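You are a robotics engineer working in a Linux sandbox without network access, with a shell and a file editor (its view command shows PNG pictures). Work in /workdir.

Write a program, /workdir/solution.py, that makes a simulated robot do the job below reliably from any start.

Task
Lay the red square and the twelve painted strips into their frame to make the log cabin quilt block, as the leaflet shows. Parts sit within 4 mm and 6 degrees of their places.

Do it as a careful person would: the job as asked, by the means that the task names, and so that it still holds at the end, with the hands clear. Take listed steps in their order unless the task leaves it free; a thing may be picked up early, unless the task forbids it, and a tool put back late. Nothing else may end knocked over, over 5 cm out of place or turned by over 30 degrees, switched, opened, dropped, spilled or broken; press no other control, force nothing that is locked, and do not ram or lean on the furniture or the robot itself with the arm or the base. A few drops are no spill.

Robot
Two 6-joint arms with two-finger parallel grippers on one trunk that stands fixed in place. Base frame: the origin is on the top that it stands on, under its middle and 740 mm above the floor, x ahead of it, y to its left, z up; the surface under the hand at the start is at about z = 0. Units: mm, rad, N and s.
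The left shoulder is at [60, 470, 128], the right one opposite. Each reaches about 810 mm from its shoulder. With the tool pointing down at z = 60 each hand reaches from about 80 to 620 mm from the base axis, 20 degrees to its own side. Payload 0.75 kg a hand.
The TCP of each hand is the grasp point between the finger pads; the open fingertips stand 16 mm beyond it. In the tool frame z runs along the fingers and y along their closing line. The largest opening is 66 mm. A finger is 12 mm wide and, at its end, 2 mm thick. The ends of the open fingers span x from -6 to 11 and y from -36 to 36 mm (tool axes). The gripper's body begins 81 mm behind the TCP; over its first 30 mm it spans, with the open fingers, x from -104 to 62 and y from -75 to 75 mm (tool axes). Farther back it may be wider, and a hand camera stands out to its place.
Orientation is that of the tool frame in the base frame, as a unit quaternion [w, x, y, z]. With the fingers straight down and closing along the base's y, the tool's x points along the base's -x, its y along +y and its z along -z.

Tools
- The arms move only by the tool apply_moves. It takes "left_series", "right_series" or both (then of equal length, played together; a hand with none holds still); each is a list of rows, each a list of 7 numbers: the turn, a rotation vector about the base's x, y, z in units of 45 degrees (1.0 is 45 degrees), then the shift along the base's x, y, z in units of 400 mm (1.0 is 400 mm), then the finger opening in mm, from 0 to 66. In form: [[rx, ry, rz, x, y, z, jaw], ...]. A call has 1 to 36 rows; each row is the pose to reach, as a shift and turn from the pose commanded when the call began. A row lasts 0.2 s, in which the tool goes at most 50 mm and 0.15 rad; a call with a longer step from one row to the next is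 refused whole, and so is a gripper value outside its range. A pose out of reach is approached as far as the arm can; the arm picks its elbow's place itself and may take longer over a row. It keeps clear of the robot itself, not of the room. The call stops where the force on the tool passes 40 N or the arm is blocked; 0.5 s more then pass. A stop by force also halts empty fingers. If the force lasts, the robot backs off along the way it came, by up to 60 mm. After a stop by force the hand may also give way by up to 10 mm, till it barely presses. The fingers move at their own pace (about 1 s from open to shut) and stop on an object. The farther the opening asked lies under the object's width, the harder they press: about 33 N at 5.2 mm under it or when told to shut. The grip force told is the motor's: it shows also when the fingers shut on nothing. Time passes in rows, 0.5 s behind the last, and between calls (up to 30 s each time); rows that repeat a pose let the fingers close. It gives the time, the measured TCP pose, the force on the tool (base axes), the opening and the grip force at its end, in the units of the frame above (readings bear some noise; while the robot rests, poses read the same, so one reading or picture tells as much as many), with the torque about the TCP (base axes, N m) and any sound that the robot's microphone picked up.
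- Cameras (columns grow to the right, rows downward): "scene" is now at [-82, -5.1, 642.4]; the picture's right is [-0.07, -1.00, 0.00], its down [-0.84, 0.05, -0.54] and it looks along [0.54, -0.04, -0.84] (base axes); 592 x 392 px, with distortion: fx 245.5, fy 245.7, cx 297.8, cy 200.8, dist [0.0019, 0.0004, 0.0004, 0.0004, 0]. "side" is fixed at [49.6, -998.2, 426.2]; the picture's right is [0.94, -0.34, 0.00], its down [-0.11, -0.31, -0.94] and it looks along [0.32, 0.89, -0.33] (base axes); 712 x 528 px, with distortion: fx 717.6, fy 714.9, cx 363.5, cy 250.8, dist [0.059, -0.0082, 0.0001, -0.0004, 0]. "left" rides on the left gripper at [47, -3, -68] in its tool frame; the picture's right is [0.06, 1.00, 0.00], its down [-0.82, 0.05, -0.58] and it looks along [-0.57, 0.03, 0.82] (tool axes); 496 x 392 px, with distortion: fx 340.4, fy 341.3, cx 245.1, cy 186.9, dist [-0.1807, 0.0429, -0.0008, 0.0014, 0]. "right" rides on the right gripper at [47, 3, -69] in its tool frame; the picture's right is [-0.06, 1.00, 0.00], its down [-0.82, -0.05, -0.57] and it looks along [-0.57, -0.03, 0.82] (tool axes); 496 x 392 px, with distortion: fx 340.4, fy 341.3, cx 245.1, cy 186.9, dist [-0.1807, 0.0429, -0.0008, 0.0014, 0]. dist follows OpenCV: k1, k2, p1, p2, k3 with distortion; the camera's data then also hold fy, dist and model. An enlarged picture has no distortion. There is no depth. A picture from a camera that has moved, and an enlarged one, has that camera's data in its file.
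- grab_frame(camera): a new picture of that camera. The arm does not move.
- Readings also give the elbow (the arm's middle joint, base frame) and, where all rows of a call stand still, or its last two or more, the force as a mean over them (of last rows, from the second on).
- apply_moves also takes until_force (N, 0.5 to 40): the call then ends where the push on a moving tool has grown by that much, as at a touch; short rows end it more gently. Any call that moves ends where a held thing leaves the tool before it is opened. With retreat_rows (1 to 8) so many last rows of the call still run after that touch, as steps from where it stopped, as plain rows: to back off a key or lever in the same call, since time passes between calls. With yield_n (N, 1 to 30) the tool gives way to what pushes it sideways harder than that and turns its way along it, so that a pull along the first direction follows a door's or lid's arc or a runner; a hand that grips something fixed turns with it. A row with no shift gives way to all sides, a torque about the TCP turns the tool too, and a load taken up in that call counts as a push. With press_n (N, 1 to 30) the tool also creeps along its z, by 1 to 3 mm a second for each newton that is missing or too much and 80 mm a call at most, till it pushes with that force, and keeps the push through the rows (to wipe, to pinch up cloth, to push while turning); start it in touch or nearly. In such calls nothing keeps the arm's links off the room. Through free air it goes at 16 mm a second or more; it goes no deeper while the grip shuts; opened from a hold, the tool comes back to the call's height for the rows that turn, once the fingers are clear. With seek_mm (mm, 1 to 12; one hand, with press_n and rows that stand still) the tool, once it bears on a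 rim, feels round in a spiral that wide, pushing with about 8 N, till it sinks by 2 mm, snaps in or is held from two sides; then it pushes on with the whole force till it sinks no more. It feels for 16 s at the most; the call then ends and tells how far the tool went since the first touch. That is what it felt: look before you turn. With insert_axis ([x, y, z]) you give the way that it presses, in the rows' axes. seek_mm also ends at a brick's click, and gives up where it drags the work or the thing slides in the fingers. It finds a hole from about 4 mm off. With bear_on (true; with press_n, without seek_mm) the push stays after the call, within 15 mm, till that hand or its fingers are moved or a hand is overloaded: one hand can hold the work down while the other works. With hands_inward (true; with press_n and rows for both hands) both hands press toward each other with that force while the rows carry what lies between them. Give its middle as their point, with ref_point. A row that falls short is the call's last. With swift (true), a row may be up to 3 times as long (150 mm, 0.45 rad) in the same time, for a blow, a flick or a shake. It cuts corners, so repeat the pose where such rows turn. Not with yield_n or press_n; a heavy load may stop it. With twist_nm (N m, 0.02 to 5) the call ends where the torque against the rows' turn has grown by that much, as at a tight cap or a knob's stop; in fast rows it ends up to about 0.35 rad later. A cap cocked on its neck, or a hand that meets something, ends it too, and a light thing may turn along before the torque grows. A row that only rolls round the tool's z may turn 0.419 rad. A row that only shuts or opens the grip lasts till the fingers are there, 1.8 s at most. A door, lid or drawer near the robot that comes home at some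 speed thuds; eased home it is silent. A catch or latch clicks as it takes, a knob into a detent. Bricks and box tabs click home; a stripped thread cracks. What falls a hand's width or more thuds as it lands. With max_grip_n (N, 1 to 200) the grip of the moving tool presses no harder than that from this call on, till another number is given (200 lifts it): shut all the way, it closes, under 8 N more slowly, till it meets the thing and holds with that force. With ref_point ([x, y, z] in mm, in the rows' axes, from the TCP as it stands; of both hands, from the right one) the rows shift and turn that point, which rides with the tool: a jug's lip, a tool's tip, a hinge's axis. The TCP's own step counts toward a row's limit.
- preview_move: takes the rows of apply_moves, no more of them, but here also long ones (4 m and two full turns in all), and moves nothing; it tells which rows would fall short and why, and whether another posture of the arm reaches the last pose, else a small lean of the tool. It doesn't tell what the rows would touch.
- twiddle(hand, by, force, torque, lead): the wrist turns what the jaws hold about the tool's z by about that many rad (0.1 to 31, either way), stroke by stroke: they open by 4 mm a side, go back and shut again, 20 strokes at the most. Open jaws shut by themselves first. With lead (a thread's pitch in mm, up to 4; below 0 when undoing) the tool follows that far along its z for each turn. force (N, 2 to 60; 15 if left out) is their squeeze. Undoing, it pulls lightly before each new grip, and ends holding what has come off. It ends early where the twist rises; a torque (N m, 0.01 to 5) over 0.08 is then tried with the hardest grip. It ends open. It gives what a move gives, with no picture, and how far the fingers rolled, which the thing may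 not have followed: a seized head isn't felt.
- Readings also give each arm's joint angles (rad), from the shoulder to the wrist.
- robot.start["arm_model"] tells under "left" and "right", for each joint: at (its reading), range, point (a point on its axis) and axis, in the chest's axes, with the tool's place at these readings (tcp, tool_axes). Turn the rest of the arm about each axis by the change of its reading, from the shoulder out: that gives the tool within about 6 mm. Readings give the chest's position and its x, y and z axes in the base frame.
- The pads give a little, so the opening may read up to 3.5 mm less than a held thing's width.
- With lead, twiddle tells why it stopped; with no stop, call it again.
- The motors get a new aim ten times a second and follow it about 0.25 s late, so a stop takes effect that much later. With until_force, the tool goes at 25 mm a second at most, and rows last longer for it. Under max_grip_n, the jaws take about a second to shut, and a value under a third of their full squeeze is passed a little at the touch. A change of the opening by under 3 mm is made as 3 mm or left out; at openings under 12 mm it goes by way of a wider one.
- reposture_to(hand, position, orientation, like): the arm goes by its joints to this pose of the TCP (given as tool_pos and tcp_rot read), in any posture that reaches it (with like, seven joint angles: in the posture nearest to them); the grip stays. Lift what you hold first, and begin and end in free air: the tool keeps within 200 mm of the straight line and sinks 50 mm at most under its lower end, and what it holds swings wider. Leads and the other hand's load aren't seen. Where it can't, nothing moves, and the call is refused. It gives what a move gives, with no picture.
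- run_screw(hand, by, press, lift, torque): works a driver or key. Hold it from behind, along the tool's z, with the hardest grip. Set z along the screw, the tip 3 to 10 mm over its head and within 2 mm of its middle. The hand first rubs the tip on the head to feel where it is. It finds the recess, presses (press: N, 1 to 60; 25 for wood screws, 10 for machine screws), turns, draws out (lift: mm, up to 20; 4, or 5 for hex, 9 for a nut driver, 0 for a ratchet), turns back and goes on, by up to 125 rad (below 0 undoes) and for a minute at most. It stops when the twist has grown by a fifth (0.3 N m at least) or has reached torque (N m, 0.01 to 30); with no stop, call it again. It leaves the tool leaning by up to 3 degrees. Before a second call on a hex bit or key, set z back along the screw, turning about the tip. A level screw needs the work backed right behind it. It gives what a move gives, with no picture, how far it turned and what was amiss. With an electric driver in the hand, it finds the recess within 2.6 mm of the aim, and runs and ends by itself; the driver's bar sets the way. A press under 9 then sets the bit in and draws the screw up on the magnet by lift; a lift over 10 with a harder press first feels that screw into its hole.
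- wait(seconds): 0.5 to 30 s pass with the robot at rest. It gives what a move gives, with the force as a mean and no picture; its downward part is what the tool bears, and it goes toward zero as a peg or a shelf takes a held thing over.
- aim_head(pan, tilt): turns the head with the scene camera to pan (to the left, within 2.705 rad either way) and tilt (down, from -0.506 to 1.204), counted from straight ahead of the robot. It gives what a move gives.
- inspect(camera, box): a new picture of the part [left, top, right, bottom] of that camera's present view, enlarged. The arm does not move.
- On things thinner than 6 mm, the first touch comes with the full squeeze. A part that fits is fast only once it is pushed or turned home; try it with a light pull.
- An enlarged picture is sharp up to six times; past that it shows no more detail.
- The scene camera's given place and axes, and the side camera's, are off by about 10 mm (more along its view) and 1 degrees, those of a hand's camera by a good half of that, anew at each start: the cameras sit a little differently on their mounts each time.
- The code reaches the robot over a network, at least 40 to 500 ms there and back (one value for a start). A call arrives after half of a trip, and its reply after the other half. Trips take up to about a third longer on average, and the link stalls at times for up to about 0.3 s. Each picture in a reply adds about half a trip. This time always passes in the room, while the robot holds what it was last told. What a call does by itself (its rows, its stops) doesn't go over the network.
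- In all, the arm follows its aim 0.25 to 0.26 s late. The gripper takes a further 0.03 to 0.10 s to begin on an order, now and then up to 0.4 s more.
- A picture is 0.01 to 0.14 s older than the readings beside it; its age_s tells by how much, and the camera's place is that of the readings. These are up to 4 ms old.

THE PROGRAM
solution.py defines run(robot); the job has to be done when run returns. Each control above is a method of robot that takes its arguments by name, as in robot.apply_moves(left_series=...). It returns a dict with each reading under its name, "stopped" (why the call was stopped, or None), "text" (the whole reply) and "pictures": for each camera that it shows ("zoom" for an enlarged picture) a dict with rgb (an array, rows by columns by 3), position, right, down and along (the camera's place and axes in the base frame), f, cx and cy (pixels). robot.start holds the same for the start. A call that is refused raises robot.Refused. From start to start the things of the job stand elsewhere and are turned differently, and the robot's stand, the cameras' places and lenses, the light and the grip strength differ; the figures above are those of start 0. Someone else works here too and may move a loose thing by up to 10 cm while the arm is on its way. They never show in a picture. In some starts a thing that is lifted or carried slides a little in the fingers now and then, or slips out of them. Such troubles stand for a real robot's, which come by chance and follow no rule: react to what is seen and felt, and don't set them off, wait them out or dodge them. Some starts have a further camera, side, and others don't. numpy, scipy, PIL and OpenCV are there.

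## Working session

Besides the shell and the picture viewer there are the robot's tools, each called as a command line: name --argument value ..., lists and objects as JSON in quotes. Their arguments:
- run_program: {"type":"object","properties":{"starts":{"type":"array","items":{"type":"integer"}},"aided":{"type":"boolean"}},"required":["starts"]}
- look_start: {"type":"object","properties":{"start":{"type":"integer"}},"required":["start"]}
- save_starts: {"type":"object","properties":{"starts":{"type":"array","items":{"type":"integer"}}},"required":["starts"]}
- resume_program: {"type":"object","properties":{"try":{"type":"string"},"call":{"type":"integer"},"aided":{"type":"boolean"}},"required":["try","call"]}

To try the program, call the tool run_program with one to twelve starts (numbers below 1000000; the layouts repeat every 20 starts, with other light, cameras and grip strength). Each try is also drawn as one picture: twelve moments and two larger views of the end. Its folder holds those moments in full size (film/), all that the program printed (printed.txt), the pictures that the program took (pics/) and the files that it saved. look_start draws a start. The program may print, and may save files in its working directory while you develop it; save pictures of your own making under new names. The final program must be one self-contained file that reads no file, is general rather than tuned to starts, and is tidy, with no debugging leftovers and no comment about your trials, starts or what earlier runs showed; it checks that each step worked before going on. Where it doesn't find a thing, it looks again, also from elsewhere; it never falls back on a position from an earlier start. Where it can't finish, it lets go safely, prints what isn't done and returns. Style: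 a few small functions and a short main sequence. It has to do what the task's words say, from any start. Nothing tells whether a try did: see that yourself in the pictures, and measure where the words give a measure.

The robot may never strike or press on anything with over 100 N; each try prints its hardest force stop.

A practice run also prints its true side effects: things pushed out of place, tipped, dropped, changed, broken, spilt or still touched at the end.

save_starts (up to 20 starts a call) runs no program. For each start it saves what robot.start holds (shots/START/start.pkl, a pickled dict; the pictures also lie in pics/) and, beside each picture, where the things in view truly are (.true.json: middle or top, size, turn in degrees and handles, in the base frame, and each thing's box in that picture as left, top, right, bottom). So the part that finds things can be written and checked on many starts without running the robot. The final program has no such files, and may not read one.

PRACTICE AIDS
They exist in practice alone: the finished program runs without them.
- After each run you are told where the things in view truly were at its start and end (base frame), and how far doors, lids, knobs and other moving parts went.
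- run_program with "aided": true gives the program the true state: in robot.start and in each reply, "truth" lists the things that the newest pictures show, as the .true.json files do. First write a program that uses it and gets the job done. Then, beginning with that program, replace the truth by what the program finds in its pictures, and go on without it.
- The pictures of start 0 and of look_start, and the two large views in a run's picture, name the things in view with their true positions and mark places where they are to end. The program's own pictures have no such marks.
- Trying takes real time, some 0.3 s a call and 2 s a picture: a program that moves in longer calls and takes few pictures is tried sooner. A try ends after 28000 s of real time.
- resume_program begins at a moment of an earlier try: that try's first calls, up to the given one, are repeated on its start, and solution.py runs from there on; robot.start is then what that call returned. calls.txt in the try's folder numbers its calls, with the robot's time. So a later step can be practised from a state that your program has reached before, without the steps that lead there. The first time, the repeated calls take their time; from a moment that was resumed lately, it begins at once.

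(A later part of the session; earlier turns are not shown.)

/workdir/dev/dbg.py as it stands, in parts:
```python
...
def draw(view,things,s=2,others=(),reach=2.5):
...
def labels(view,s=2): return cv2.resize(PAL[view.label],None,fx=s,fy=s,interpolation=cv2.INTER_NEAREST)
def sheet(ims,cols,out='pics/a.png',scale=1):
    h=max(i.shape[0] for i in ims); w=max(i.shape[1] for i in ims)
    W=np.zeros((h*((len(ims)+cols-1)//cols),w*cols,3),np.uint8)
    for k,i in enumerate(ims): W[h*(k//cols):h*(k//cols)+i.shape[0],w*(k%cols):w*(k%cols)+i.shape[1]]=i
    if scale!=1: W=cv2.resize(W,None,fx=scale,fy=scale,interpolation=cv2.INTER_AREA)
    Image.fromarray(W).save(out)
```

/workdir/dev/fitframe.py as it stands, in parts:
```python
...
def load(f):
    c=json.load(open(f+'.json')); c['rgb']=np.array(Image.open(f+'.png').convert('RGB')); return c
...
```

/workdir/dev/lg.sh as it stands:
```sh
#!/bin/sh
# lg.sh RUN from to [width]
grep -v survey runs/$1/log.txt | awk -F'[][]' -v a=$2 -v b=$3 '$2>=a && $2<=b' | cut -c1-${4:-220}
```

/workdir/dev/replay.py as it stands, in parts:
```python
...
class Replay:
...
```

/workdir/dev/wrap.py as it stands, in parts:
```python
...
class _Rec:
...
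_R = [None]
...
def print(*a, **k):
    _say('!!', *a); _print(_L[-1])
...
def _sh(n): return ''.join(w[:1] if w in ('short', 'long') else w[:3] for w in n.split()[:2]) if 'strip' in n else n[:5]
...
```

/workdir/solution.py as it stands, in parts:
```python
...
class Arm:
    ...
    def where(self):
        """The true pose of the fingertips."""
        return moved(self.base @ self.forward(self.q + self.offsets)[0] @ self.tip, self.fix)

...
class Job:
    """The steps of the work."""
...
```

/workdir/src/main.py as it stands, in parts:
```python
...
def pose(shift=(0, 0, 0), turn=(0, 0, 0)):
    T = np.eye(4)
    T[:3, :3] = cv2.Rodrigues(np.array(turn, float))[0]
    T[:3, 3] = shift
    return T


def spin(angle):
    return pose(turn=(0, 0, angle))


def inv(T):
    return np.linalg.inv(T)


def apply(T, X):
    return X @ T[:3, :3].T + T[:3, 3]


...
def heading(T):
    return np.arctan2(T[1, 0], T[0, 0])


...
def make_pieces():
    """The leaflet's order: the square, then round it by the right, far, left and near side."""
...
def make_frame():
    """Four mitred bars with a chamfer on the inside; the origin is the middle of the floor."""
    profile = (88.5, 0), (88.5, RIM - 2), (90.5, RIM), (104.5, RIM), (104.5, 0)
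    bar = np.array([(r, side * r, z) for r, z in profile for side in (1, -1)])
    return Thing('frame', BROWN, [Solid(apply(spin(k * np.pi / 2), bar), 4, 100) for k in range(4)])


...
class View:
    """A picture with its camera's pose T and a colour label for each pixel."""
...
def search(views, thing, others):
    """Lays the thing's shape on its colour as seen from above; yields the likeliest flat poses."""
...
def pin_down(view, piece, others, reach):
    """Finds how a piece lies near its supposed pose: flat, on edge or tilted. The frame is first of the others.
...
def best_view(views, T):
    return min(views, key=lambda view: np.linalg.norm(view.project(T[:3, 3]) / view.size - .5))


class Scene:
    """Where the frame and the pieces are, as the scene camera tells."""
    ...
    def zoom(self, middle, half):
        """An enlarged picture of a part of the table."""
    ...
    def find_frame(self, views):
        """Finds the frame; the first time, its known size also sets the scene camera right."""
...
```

View /workdir/pics/a.png

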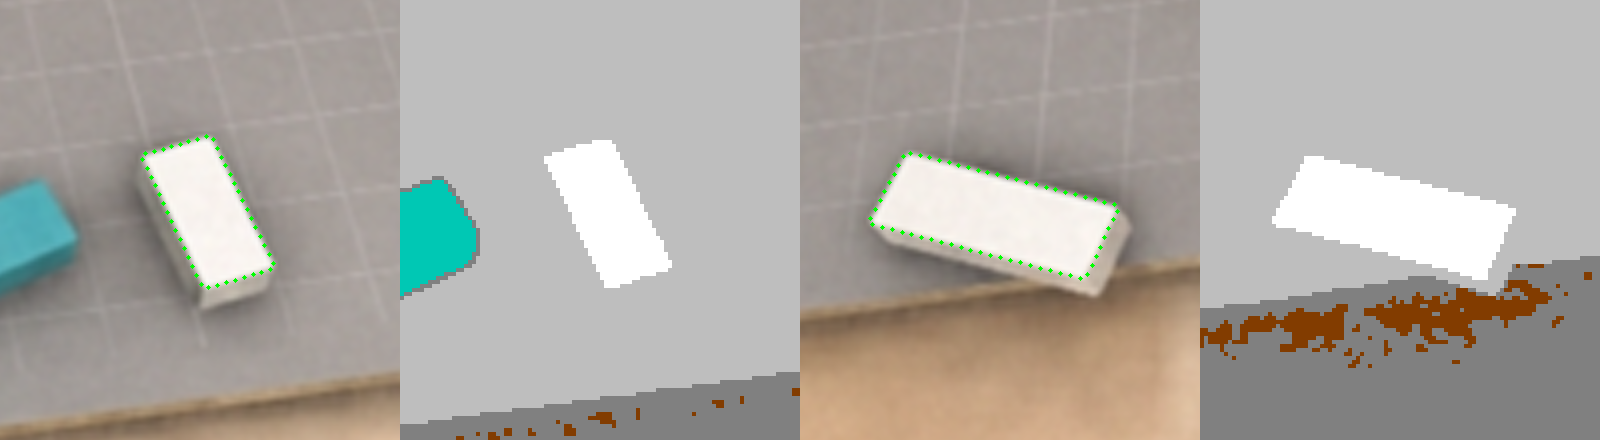

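```bash
cd /workdir; cat > /tmp/t.py <<'E'
import sys; sys.path.insert(0,'/workdir/dev')
from dbg import *
run='013_start209'
R=Replay(run); rec=S._Rec(R); S._R[0]=rec
k=next(i for i,c in enumerate(R.log) if c[0]=='aim_head'); R.i=k; R.k=sum(len(c[2]['pictures']) for c in R.log[:k])
sc=S.Scene(rec); views=[sc.zoom((350,y),250) for y in (280,-50,-380)]; sc.find_frame(views)
for p in sc.pieces[1:3]:
    for T in S.search(views,p,[sc.frame]):
        p.T=T; print(p.name,T[:3,3],S.heading(T)/S.DEG,end=' -> '); print(S.pin_down(S.best_view(views,T),p,[sc.frame],10),p.T[:3,3],p.T[2,:3])
sheet([labels(v,1) for v in views]+[v.raw.astype(np.uint8) for v in views],3)
E
python /tmp/t.py
```

```text
short cream strip [ 284. -642.   28.] -45.0 -> 0 [ 284. -642.   28.] [0. 0. 1.]
short cream strip [574. 128.  28.] 79.0 -> 0 [574. 128.  28.] [0. 0. 1.]
short cream strip [188. 214.  28.] 59.00000000000001 -> 1.0060869565217392 [192.7 224.3  20.5] [-0.  0.  1.]
long cream strip [ 416. -644.   28.] -9.0 -> 0 [ 416. -644.   28.] [0. 0. 1.]
long cream strip [574. 116.  28.] 94.99999999999999 -> 0 [574. 116.  28.] [0. 0. 1.]
long cream strip [188. 214.  28.] 63.0 -> 1.18 [188.9 214.4  20.5] [-0.  0.  1.]
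```

View /workdir/pics/a.png

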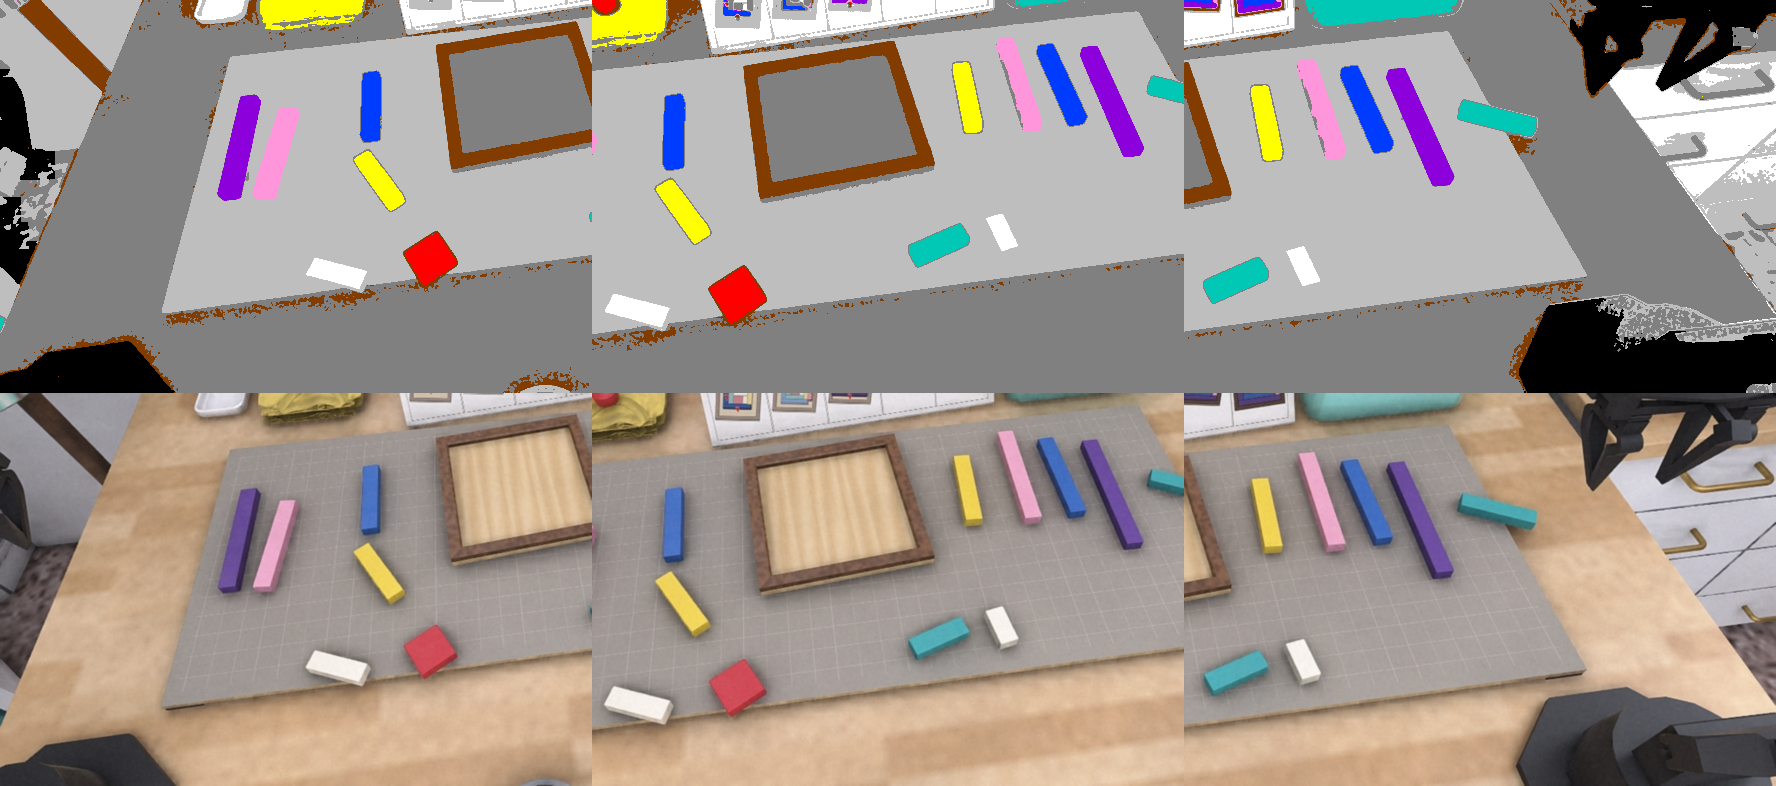

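```bash
cd /workdir; cat > dev/a3.py <<'E'
# per lay: true offset in hand before the release, after it, after the rise; and what the program thought
import sys,pickle,re,glob,numpy as np
sys.path.insert(0,'/workdir'); import solution as S
P={p.name:p for p in S.make_pieces()}
def rel(tr,name):
    f,t=tr['quilt block frame'],tr[name.replace('red','center')]
    fy=((f['yaw']+45)%90-45); F=S.pose((*f['centre'][:2],24),(0,0,fy*S.DEG)); T=F@P[name].place
    e=S.apply(S.inv(T),np.array(t['centre'],float)); m=90 if 'red' in name else 180
    return np.r_[e,(t['yaw']-S.heading(T)/S.DEG+m/2)%m-m/2,t['tilt']]
rows=[]
for run in sys.argv[1:]:
    d=pickle.load(open(f'{run}/rec.pkl','rb')); L=[l for l in open(f'{run}/log.txt') if 'survey' not in l]
    tr={}; hist=[]
    for n,k,c in d['log']:
        for t in c.get('truth') or []: tr[t['name']]=t
        hist.append(dict(tr))
    name=None
    for i,l in enumerate(L):
        if 'PICKED' in l: w=l.split(); name=next(n for n in P if S._sh(n).split()[0]==w[3]); hand=w[2]; lean=re.search(r'lean (\S+)',l)[1]
        m=re.match(r'\[(\d+)\] jaw (\S+) (\S+)',l)
        if m and float(m[2])>0 and name and 'move' in L[i-1]:
            n=int(m[1]); a,b,c=(rel(hist[min(j,len(hist))-1],name) for j in (n-1,n,n+3))
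            if abs(a[:2]).max()<15:
                mv=re.search(r'n (\d) err \[(.*?)\] F(\S+)',L[i-1]); e=np.array(mv[2].split(),float)
                f=hist[n-1]['quilt block frame']; R=(S.spin(((f['yaw']+45)%90-45)*S.DEG)@P[name].place)[:3,:3]; e[:3]=R.T@e[:3]
                rows.append((run[-3:],S._sh(name),hand[0],lean,a,b,c,e,int(mv[1]),mv[3],n))
            name=None
f=lambda v:' '.join(f'{x:4.0f}' for x in v)
pickle.dump(rows,open('/tmp/rows.pkl','wb'))
for r in rows:
    if abs(r[6][:2]).max()>2.6 or abs(r[6][3])>3 or r[6][4]>1: print(r[0],r[10],r[1],r[2],r[3].rjust(3),'| held',f(r[4]),'| open',f(r[5]),'| risen',f(r[6]),'| cmd err',r[7][[0,1,2,5]].round(1),r[8],r[9])
A,B,C,E=(np.array([r[k] for r in rows]) for k in (4,5,6,7))
print(len(rows)); print('held',A.mean(0).round(1),A.std(0).round(1)); print('drop',(B-A).mean(0).round(1),(B-A).std(0).round(1)); print('rise',(C-B).mean(0).round(1),(C-B).std(0).round(1)); print('cmd',E.mean(0).round(1),E.std(0).round(1))
E
python dev/a3.py runs/013_start*
```

```text
t15 158 ltea r   0 | held    3    1    6    1    1 | open    3    2    0    1    0 | risen    3    2    0    1    0 | cmd err [0.9 0.4 0.1 0.4] 3 -1
t15 316 spin r  -0 | held   -3   -1   10    0    1 | open   -3   -1    0    0    0 | risen   -3   -1    0    0    0 | cmd err [-0.7  0.   0.6 -0.2] 2 -1
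t15 336 lpin r   0 | held   -3   -0   10    0    0 | open   -3   -0    0    0    0 | risen   -3   -0    0    0    0 | cmd err [ 0.1  0.  -0.9 -0.3] 2 -2
201 60 scre r   0 | held   -4   -1    8    0    3 | open   -4    0    0    0    0 | risen   -4    0    0    0    0 | cmd err [ 0.3 -0.4 -0.7 -0. ] 2 -1
201 161 syel l   0 | held   -1    0   12    0    0 | open   -2    4    0    0    0 | risen   -2    4    0    0    0 | cmd err [-0.1 -0.2 -0.6  0.1] 1 -0
202 148 syel r  20 | held   -1    1   10    0    0 | open   -1    3    0   -1    0 | risen   -1    3    0   -1    0 | cmd err [ 0.3  0.4 -0.5 -0.3] 1 -0
202 215 sblu l -10 | held   -2    1   12    0    0 | open   -1    3    0    1    0 | risen   -1    3    0    1    0 | cmd err [-0.9  0.1 -0.7  0.2] 4 -0
202 326 lpin r   0 | held   -3    0   10    0    1 | open   -3   -1    0    0    0 | risen   -3   -1    0    0    0 | cmd err [-1.   0.8 -1.6  0.3] 4 3
202 376 spur l  10 | held   -4    0   10    0    1 | open   -4    1    6    0    2 | risen   -5    0    0    0    0 | cmd err [ 1.2  1.5 -1.7  0.1] 4 -0
205 81 scre r  -0 | held   -3    0   10    0   17 | open   -1   -1    0    4    0 | risen   -1   -1    0    4    0 | cmd err [-0.9 -0.5 -0.9 -0.1] 3 -0
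205 162 stea r   0 | held    1    1   12    0    2 | open    1    3    0    1    0 | risen    1    3    0    1    0 | cmd err [0.8 0.2 1.1 0.1] 1 -0
205 196 ltea r   0 | held    2    0    8    0    1 | open    3    1    0    1    0 | risen    3    1    0    1    0 | cmd err [ 0.6 -0.8 -0.8  0.3] 2 0
205 411 lpin r   0 | held   -3   -1   10    0    1 | open   -4    0    0    0    0 | risen   -4    0    0    0    0 | cmd err [ 0.2 -0.2 -0.7  0.1] 2 -0
205 443 spur l  10 | held   -3   -1   10    0    2 | open   -3    0    0    0    0 | risen   -3    0    0    0    0 | cmd err [ 0.2  0.8 -0.9  0.1] 1 -1
206 170 ltea r  -0 | held   -2    1    6    0    1 | open   -4    3    0   -1    0 | risen   -4    3    0   -1    0 | cmd err [-3.2  0.4 -4.4 -0. ] 4 -0
206 390 lpin r   0 | held   10    0   12    0    3 | open    9    0    4    0    3 | risen    9    0    4    0    3 | cmd err [0.4 0.5 0.1 0.1] 2 1
207 65 scre r   0 | held   -2   -0   10    0   17 | open   -0    2    0    4    0 | risen   -0    2    0    4    0 | cmd err [-0.6  0.5 -1.2 -0. ] 3 -1
207 256 lblu r   0 | held    1   -1   12    0    1 | open    1    3    0    2    0 | risen    1    3    0    2    0 | cmd err [ 0.1 -0.6  0.1 -0.3] 2 -2
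208 62 scre r   0 | held   -4    0   10    0    5 | open   -4    0    0    1    0 | risen   -4    0    0    1    0 | cmd err [-0.2 -0.7 -0.2  0.2] 2 -4
208 113 stea r   0 | held    1    1   10    0    2 | open    0    4    0    1    0 | risen    0    4    0    1    0 | cmd err [-0.2 -0.1 -1.4  0. ] 1 -2
208 330 lblu r   0 | held    3    0   10    0    0 | open    3    0    0    0    0 | risen    3    0    0    0    0 | cmd err [ 0.9 -0.1 -0.3  0.1] 2 -4
208 412 lpin r   0 | held   -3   -1   10    0    0 | open   -3    0    0    0    0 | risen   -3    0    0    0    0 | cmd err [ 0.3  0.1 -1.5 -0.2] 1 -2
211 152 stea r   0 | held    1    0   12   -1    1 | open    0    5    0    0    0 | risen    0    5    0    0    0 | cmd err [ 0.9 -0.2 -0.5 -0.2] 1 -0
217 83 scre r  -0 | held   -4   -0   10    0    8 | open   -5   -0    0    0    0 | risen   -5   -0    0    0    0 | cmd err [ 0.7  0.1 -0.9 -0.2] 1 -1
217 134 stea l  -0 | held    1    0   10    0    1 | open    3    0    0    0    0 | risen    3    0    0    0    0 | cmd err [ 0.4 -0.1  0.2 -0. ] 2 -1
217 189 syel l -20 | held    0    1   10    0    0 | open    1    2    0   -4    0 | risen    1    2    0   -4    0 | cmd err [-0.   0.6 -1.4 -0.3] 4 -1
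118
held [-0.1 -0.2  9.7 -0.   1.4] [1.8 0.8 2.6 0.4 3. ]
drop [-0.1  0.7 -9.   0.1 -1.3] [0.8 1.1 2.6 1.1 3.1]
rise [-0.  -0.  -0.2  0.  -0.1] [0.1 0.2 1.3 0.  0.8]
cmd [ 0.2  0.  -0.4 -0.   0.   0. ] [0.8 0.7 0.9 0.2 0.2 0.2]
```

```bash
cd /workdir; mkdir -p ds; cat > dev/dump.py <<'E'
# dump.py RUN : replays with the run's own code and stores every hand-camera look
import sys, importlib.util, pickle, copy
run=sys.argv[1]
spec=importlib.util.spec_from_file_location('solution',f'/workdir/runs/{run}/solution.py'); m=importlib.util.module_from_spec(spec); sys.modules['solution']=m; spec.loader.exec_module(m)
from dbg import *
R=Replay(run); out=[]; old=S.Job.look; oldpick=S.Job.pick; st={}
def look(job,arm):
    d=dict(run=run,hand=arm.hand,mount=arm.mount,grey=arm.grey,width=arm.width,where0=arm.where(),held=arm.held and arm.held.name,hold0=arm.hold,pickhold=st.get('hold'),pickn=st.get('n'),
           things={t.name:(t.T,t.slack,getattr(t,'laid',None)) for t in job.scene.things()},target=st.get('target'))
    try: return old(job,arm)
    finally:
        d.update(n=R.i,file=R.last,pic=R.log[R.i-1][2]['pictures'][arm.hand],where=arm.where(),hold=arm.hold,truth=dict(S._R[0].truth)); out.append(d)
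def pick(job,arm,piece,grip):
    st['target']=piece.name
    try: r=oldpick(job,arm,piece,grip)
    finally: st['target']=None
    st['hold']=arm.hold; st['n']=R.i; return r
S.Job.look=look; S.Job.pick=pick; S._print=lambda *a:None
import os; os.chdir('/tmp')
try: S.run(R)
except Done: pass
pickle.dump(out,open(f'/workdir/ds/{run}.pkl','wb')); print(run,len(out),R.i,len(R.log))
E
export OMP_NUM_THREADS=1 OPENBLAS_NUM_THREADS=1; time (ls runs | grep ^013 | grep -v 209 | xargs -P 2 -n 1 python dev/dump.py)
```

```text
013_start15 87 398 398
013_start202 92 423 423
013_start205 96 481 481
013_start201 134 695 695
013_start206 112 498 498
013_start207 80 367 367
013_start208 112 528 528
013_start211 94 434 434
013_start217 84 370 370
real	6m7.857s
user	10m9.785s
sys	0m11.690s
```

```bash
cd /workdir; cat > dev/h0.py <<'E'
from dbg import *
import glob
DS=sum((pickle.load(open(f,'rb')) for f in sorted(glob.glob('/workdir/ds/*.pkl'))),[])
def mk(d):
    pic=dict(d['pic']); pic['rgb']=np.array(Image.open(d['file']).convert('RGB'))
    v=S.View(pic,d['grey']); v.T=d['where']@d['mount']; return v
def piece(name): return next(p for p in S.make_pieces() if p.name==name)
def things(d,but=None):
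    out=[]
    for t in [S.make_frame()]+S.make_pieces():
        if t.name in d['things'] and t.name!=but: t.T,t.slack,t.laid=d['things'][t.name]; out.append(t)
    return out
def true_centre(d,name):
    "in the program's coordinates, by way of the frame"
    f,t=d['truth']['frame'],d['truth'][name]; F=S.pose((*f['centre'][:2],24),(0,0,((f['yaw']+45)%90-45)*S.DEG))
    G=d['things']['frame'][0]
    return S.apply(S.pose(G[:3,3]-F[:3,3]),np.array(t['centre'],float)-(0,0,.25)) if 0 else S.apply(G@S.inv(F),np.array(t['centre'],float)-(0,0,.25))
E
cat > dev/h1.py <<'E'
from h0 import *
import collections
by=collections.defaultdict(list)
for d in DS:
    if d['held'] and d['where'][2,3]<48:
        T=d['where']@d['hold']; c=true_centre(d,d['held']); Tp=d['where']@d['pickhold']
        ax=T[:3,0]*np.sign(T[:3,0]@d['where'][:3,0]); R=np.array([ax,np.cross((0,0,1),ax),(0,0,1)])
        tilt=lambda T:np.arccos(min(1,abs(T[2,2])))/S.DEG
        by[d['held']].append(np.r_[R@(T[:3,3]-c),R@(Tp[:3,3]-c),tilt(Tp),d['truth'][d['held']]['tilt']])
for k,v in by.items():
    v=np.array(v); print(k.ljust(19),'vision',v[:,:3].mean(0),v[:,:3].std(0),'pick',v[:,3:6].mean(0),v[:,3:6].std(0),'tilt',v[:,7].round().astype(int),'pickx',v[:,3].round().astype(int))
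ims=[]
for d in DS:
    if d['held'] and (d['run'][-3:],d['held'][:7]) in (('205','short c'),('217','short c'),('206','long pi'),('207','short c')) and len(ims)<12:
        v=mk(d); p=piece(d['held']); p.T=d['where']@d['hold']; ims.append(draw(v,[p])[:560,250:750]); print(d['run'],d['n'],end='; ')
sheet(ims,6,scale=.6)
E
python dev/h1.py
```

```text
short cream strip   vision [ 2.6 -0.   0.6] [1.6 0.2 2.8] pick [ 0.7 -0.   0. ] [0.4 0.2 0.4] tilt [16  2  0  4  4  3  4 16 12] pickx [1 2 1 0 1 0 1 0 1]
long cream strip    vision [0.6 0.  0.1] [0.6 0.3 0.5] pick [ 0.4  0.  -0.2] [0.7 0.3 0.5] tilt [1 1 0 1 1 1 0 0 0 0] pickx [0 0 1 1 1 1 1 1 0 0]
short teal strip    vision [0.3 0.1 0.5] [0.7 0.3 0.3] pick [-0.2  0.1 -0.3] [0.7 0.3 0.8] tilt [2 1 0 2 1 0 1 2 1 1 1] pickx [-1 -1  0 -1  0 -1  0  0  0  0  1]
long teal strip     vision [1.3 0.1 0.8] [0.8 0.3 0.4] pick [ 0.4  0.1 -0.2] [1.1 0.3 1.8] tilt [0 1 2 1 1 1 1 1 0 1] pickx [ 3 -1  0  1 -1  0  1  1  0  0]
short yellow strip  vision [ 0.9 -0.3  0.5] [0.7 0.2 0.4] pick [ 0.3 -0.3 -0.4] [0.6 0.2 0.9] tilt [0 1 0 0 1 0 0 0 0 1 0] pickx [0 0 0 1 0 0 1 0 1 1 0]
long yellow strip   vision [ 0.7 -0.2  0.9] [0.4 0.3 0.5] pick [ 0.6 -0.2  0.1] [0.5 0.3 0.8] tilt [1 0 1 0 0 1 0 0 0 1 0] pickx [2 1 0 0 1 1 1 0 1 0 1]
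short blue strip    vision [ 0.9 -0.1  0.9] [0.4 0.3 0.5] pick [-0.1 -0.1 -0.3] [0.3 0.3 0.9] tilt [2 0 0 1 1 1 1 1 0 1] pickx [ 0  0 -1  0 -1  0  0  0  0  0]
long blue strip     vision [0.9 0.  0.9] [0.4 0.1 0.4] pick [-0.5  0.  -0.5] [0.7 0.1 0.5] tilt [0 0 0 0 1 0 0 0 1] pickx [ 0  0  0 -1 -2 -1  0  0 -1]
short pink strip    vision [0.6 0.1 0.7] [0.8 0.3 0.8] pick [-0.2  0.1 -0.1] [0.5 0.3 0.7] tilt [0 1 1 2 1 1 0 1 1] pickx [ 0 -1 -1  0  1  0  0 -1  0]
long pink strip     vision [-0.1 -0.1  1.3] [3.4 0.4 0.8] pick [-1.7 -0.1 -0.3] [4.  0.4 0.9] tilt [1 0 1 1 0 2 1 0 1 0 1] pickx [  1  -1  -1  -1   1 -14  -1   0   1  -1  -1]
short purple strip  vision [-1.1  0.1  0.9] [1.5 0.8 0.9] pick [-2.2  0.1 -0.7] [1.6 0.8 1.8] tilt [2 1 0 0 1 2 1 1 1 1 1 1] pickx [-1 -3 -4 -4 -4 -4  1 -1 -2 -3 -1 -1]
long purple strip   vision [ 1.1 -0.1  1.8] [0.8 0.3 0.4] pick [-1.6 -0.1 -0.9] [1.2 0.3 0.7] tilt [1 1 1 1 1 1 1 1 1 1] pickx [ 0 -4 -2 -2 -1 -1 -1  0 -3 -2]
red square          vision [ 0.5 -0.6 -0.1] [0. 0. 0.] pick [-0.4 -0.6 -0.5] [0. 0. 0.] tilt [1] pickx [0]
013_start205 71; 013_start205 73; 013_start205 77; 013_start206 382; 013_start206 384; 013_start206 387; 013_start207 57; 013_start207 59; 013_start207 61; 013_start217 77; 013_start217 79; 013_start217 81; 
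```

View /workdir/pics/a.png

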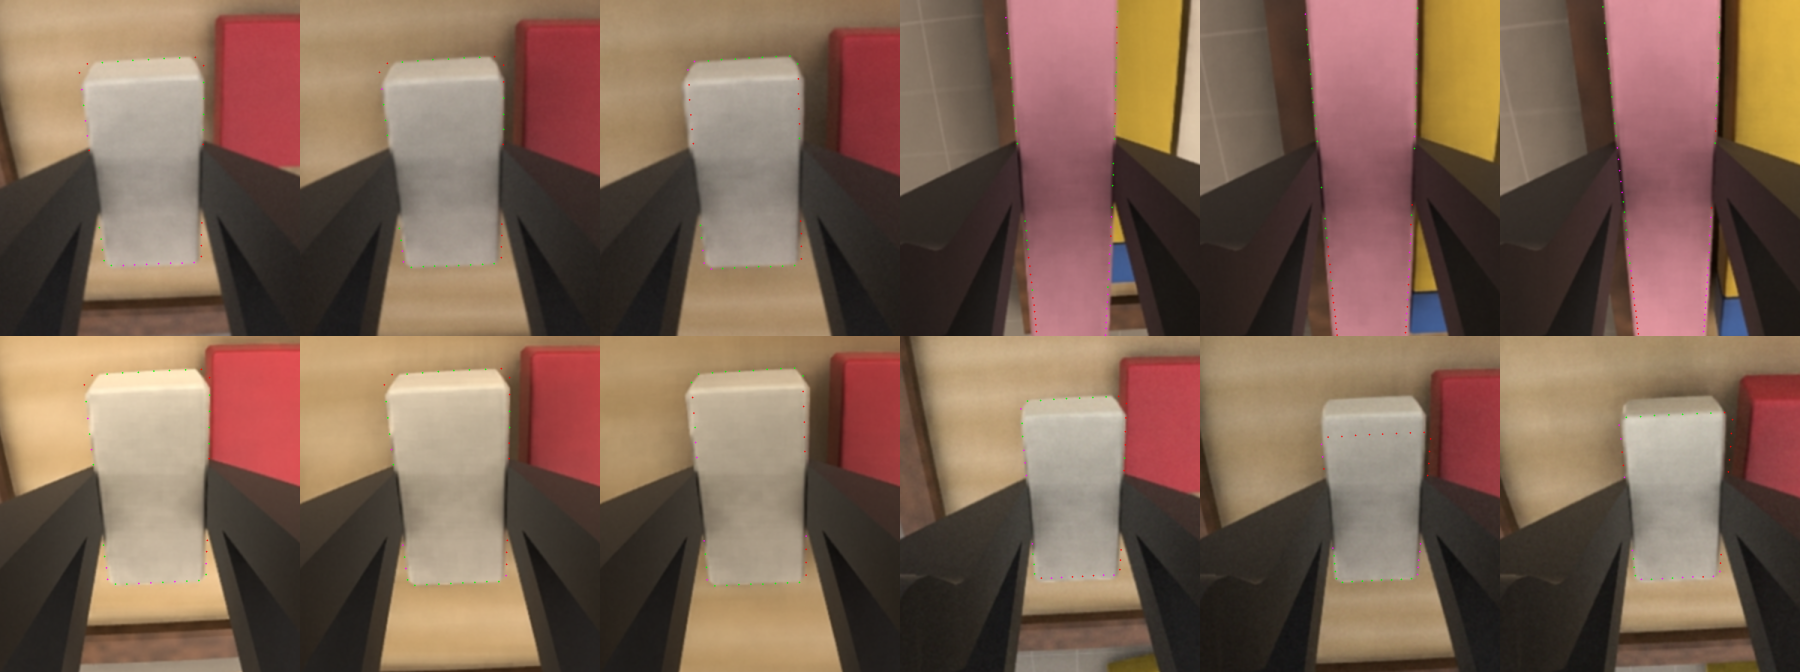

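```bash
cd /workdir; cat > dev/h2.py <<'E'
# error of the pick-time hold at each look with the piece in hand (tool axes); real slides show as changes
from h0 import *
last=None
for d in DS:
    if d['held']:
        key=(d['run'],d['pickn']); c=true_centre(d,d['held'])
        e=d['where'][:3,:3].T@((d['where']@d['pickhold'])[:3,3]-c); ev=d['where'][:3,:3].T@((d['where']@d['hold'])[:3,3]-c)
        if key!=last: 
            if last and mx>2.6: print(line)
            line=f"{d['run'][-3:]} {d['pickn']} {S._sh(d['held'])} {d['hand'][0]}"; mx=0
        last=key; mx=max(mx,abs(e).max()); line+=f" | {d['n']} pick {e[[0,2]]} vis {ev[[0,2]]} t{d['truth'][d['held']]['tilt']}"
E
python dev/h2.py | cut -c1-200; dev/lg.sh 013_start206 366 392 | grep -v hold | cut -c1-150
```

```text
t15 148 ltea r | 150 pick [ 1.  -3.9] vis [ 0.9 -1.1] t0 | 152 pick [ 1.9 -3.6] vis [ 1.3 -0.5] t0 | 154 pick [ 2.8 -4.5] vis [ 2.3 -1.4] t0
t15 232 lyel r | 234 pick [ 0.8 -2.5] vis [0.7 0.1] t0 | 236 pick [ 1.1 -2.8] vis [ 0.4 -0.6] t0 | 238 pick [ 1.8 -2.5] vis [ 0.5 -0.3] t1
t15 360 spur l | 362 pick [-0.4 -4.1] vis [ 0.5 -1.8] t1 | 364 pick [-0.3 -4.6] vis [-1. -2.] t2 | 366 pick [-0.3 -4.8] vis [-1.9 -2.1] t2
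201 202 sblu l | 204 pick [-1.1 -4.3] vis [ 0.7 -1.4] t1
201 654 spur l | 656 pick [-3.1  1.7] vis [-1.2 -0.8] t0 | 658 pick [-3.1  1.8] vis [-0.5 -1.5] t1 | 660 pick [-3.   1.8] vis [-0.  -1.6] t1
201 676 lpur r | 678 pick [-4.7  1.3] vis [-3.1 -0.1] t0 | 680 pick [-4.9  1.8] vis [-2.  -0.8] t0 | 686 pick [-4.2  1.9] vis [-0.5 -0.9] t1
202 364 spur l | 366 pick [-3.5  2.8] vis [-2.8  0.7] t0 | 368 pick [-3.5  2.1] vis [-2.8  1.1] t0 | 371 pick [-3.6  1.7] vis [-3.8  0. ] t0
202 409 lpur r | 411 pick [-2.8  1.6] vis [-1.7 -0. ] t0 | 413 pick [-2.7  1.3] vis [-0.3 -1.2] t1 | 415 pick [-2.1  1. ] vis [ 1.1 -1.8] t1
205 434 spur l | 436 pick [-4.1  3.4] vis [-3.   0.7] t1 | 438 pick [-3.5  3. ] vis [-2.4 -0.2] t1 | 441 pick [-3.2  2.4] vis [-2.3 -0.7] t2
206 380 lpin r | 382 pick [-14.2   0.4] vis [-13.9  -0.4] t9 | 384 pick [-13.6   0.6] vis [-12.5  -0.4] t7 | 387 pick [-13.9   2.3] vis [-10.6   0.9] t2
207 354 lpur r | 356 pick [-2.8  1.8] vis [-1.6  0.2] t0 | 358 pick [-2.4  1.4] vis [-0.  -1.3] t1 | 360 pick [-1.4  0.8] vis [ 1.7 -2.1] t1
208 478 spur l | 481 pick [-2.8  0.6] vis [-1.4 -1.3] t0 | 483 pick [-2.5  0.8] vis [-0.5 -1.7] t1 | 486 pick [-3.1  0.9] vis [-1.  -1.7] t1
211 388 spur l | 390 pick [-1.6 -0.4] vis [-1.3  0.2] t1 | 392 pick [-1.   0.3] vis [-0.5  1.1] t1 | 394 pick [-0.8  0.2] vis [-0.1  1.1] t1
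211 422 lpur r | 424 pick [-3.7  1.7] vis [-2.3 -0.8] t0 | 426 pick [-2.8  1.3] vis [-0.1 -1.5] t1 | 428 pick [-2.7  1.4] vis [ 1.  -1.5] t1
[366] move right [383.9 -177.3 41.4] n 1 err [-0.2 1.3 -0.1 0. 0.2 0.5] F2
[367] sight right True at [383.6 -176. 41.3] innov [-0. -0.3 0. 0. 0.1 -0. ] fix [-0. -0.2 0. 0. 0.1 -0. ] frame:40/1.00 red s:15/0.94 scre:30/0.97 lc
[368] move right [384.2 -170.4 41.4] n 1 err [-0.7 -0.8 -0.8 -0. 0. -0. ] F-1
[369] jaw 25.0 24.6
[373] BLOCK frame [381.6 -94. 24. ] 0.6 tilt 0 m0.98 red(-0.9,-0.4,-0d m70)=0,0 scre(0.3,-0.4,-0d m98)=0,0 lcre(-1.0,0.1,0d m98)=-1,0 stea(-0.7,0.5,-0
[375] sight right True at [444. -529. 72.8] innov [0.4 -0.1 -0.3 -0. -0. -0.1] fix [0.2 -0.1 -0.2 -0. -0. -0.1] frame:21/0.95 syel:0/0.00 lblu:0/0.00 
[377] sight right True at [440.5 -529.5 34.9] innov [-0.1 -0.5 -0.8 -0.1 0.1 0. ] fix [-0.1 -0.4 -0.5 -0.1 0. 0. ] lpin:60/0.70 lpur:8/0.80
[378] move right [441. -524.8 21. ] n 1 err [0.4 -0.2 0.6 -0.1 -0.1 0.1] F2
[379] jaw 0 20.5
[382] sight right True at [464.2 -102.8 74. ] innov [-0. 0.2 -0. -0. 0. 0. ] fix [-0.1 0.1 -0. -0. 0. 0. ] frame:27/0.82 red s:36/0.95 scre:18/1.00 lc
[384] sight right True at [463.5 -103.3 48.6] innov [-0.5 -0.7 -0.5 -0.3 0.1 0.1] fix [-0.5 -0.7 -0.5 -0.3 0.1 0.1] frame:46/0.96 red s:14/0.88 scre:1
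[386] move right [464.9 -101.2 41.6] n 2 err [-0.1 0.1 -1.1 0.3 0.3 -0.4] F-1
[387] sight right True at [465.7 -100.6 41.3] innov [0.4 -0.1 0.3 -0.1 -0. -0. ] fix [0.3 -0.1 0.2 -0.1 -0. -0. ] frame:47/0.94 red s:13/1.00 scre:6/0
[389] move right [457.9 -99.2 41.6] n 2 err [0.5 -0.4 0.1 0.2 -0.4 0.1] F1
[390] jaw 25.0 24.6
```

```bash
cd /workdir; cat > dev/h3.py <<'E'
# pin_down at pick looks with the present code against truth; args: run:n to draw
from h0 import *
ims=[]; want=[a.split(':') for a in sys.argv[1:]]
for d in DS:
    if d['target'] and not d['held'] and [d['run'][-3:],str(d['n'])] in want:
        v=mk(d); ts=things(d); p=next(t for t in ts if t.name==d['target']); c=true_centre(d,p.name); e0=p.T[:3,3]-c
        s=S.pin_down(v,p,[t for t in ts if t is not p],25); R=d['where'][:3,:3].T
        print(d['run'],d['n'],p.name,'prior',R@e0,'now',R@(p.T[:3,3]-c),f'score {s:.2f} tilt {np.arccos(min(1,abs(p.T[2,2])))/S.DEG:.0f}/{d["truth"][p.name]["tilt"]}')
        ims+=[draw(v,[p])[:,200:800],labels(v)[:,200:800]]
sheet(ims,6,scale=.5)
E
python dev/h3.py 206:375 206:377 206:382 205:429 205:431 201:671 201:673
```

```text
013_start201 671 long purple strip prior [ 1.9 -1.7  0.3] now [-0.5 -2.3  0.3] score 1.13 tilt 0/0
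013_start206 375 long pink strip prior [-10.1  -1.9  -0.8] now [-9.   1.1 -0.8] score 0.98 tilt 0/10
013_start206 377 long pink strip prior [-9.1 -0.  -0.7] now [-12.9  -0.1  -0.7] score 0.87 tilt 0/10
```

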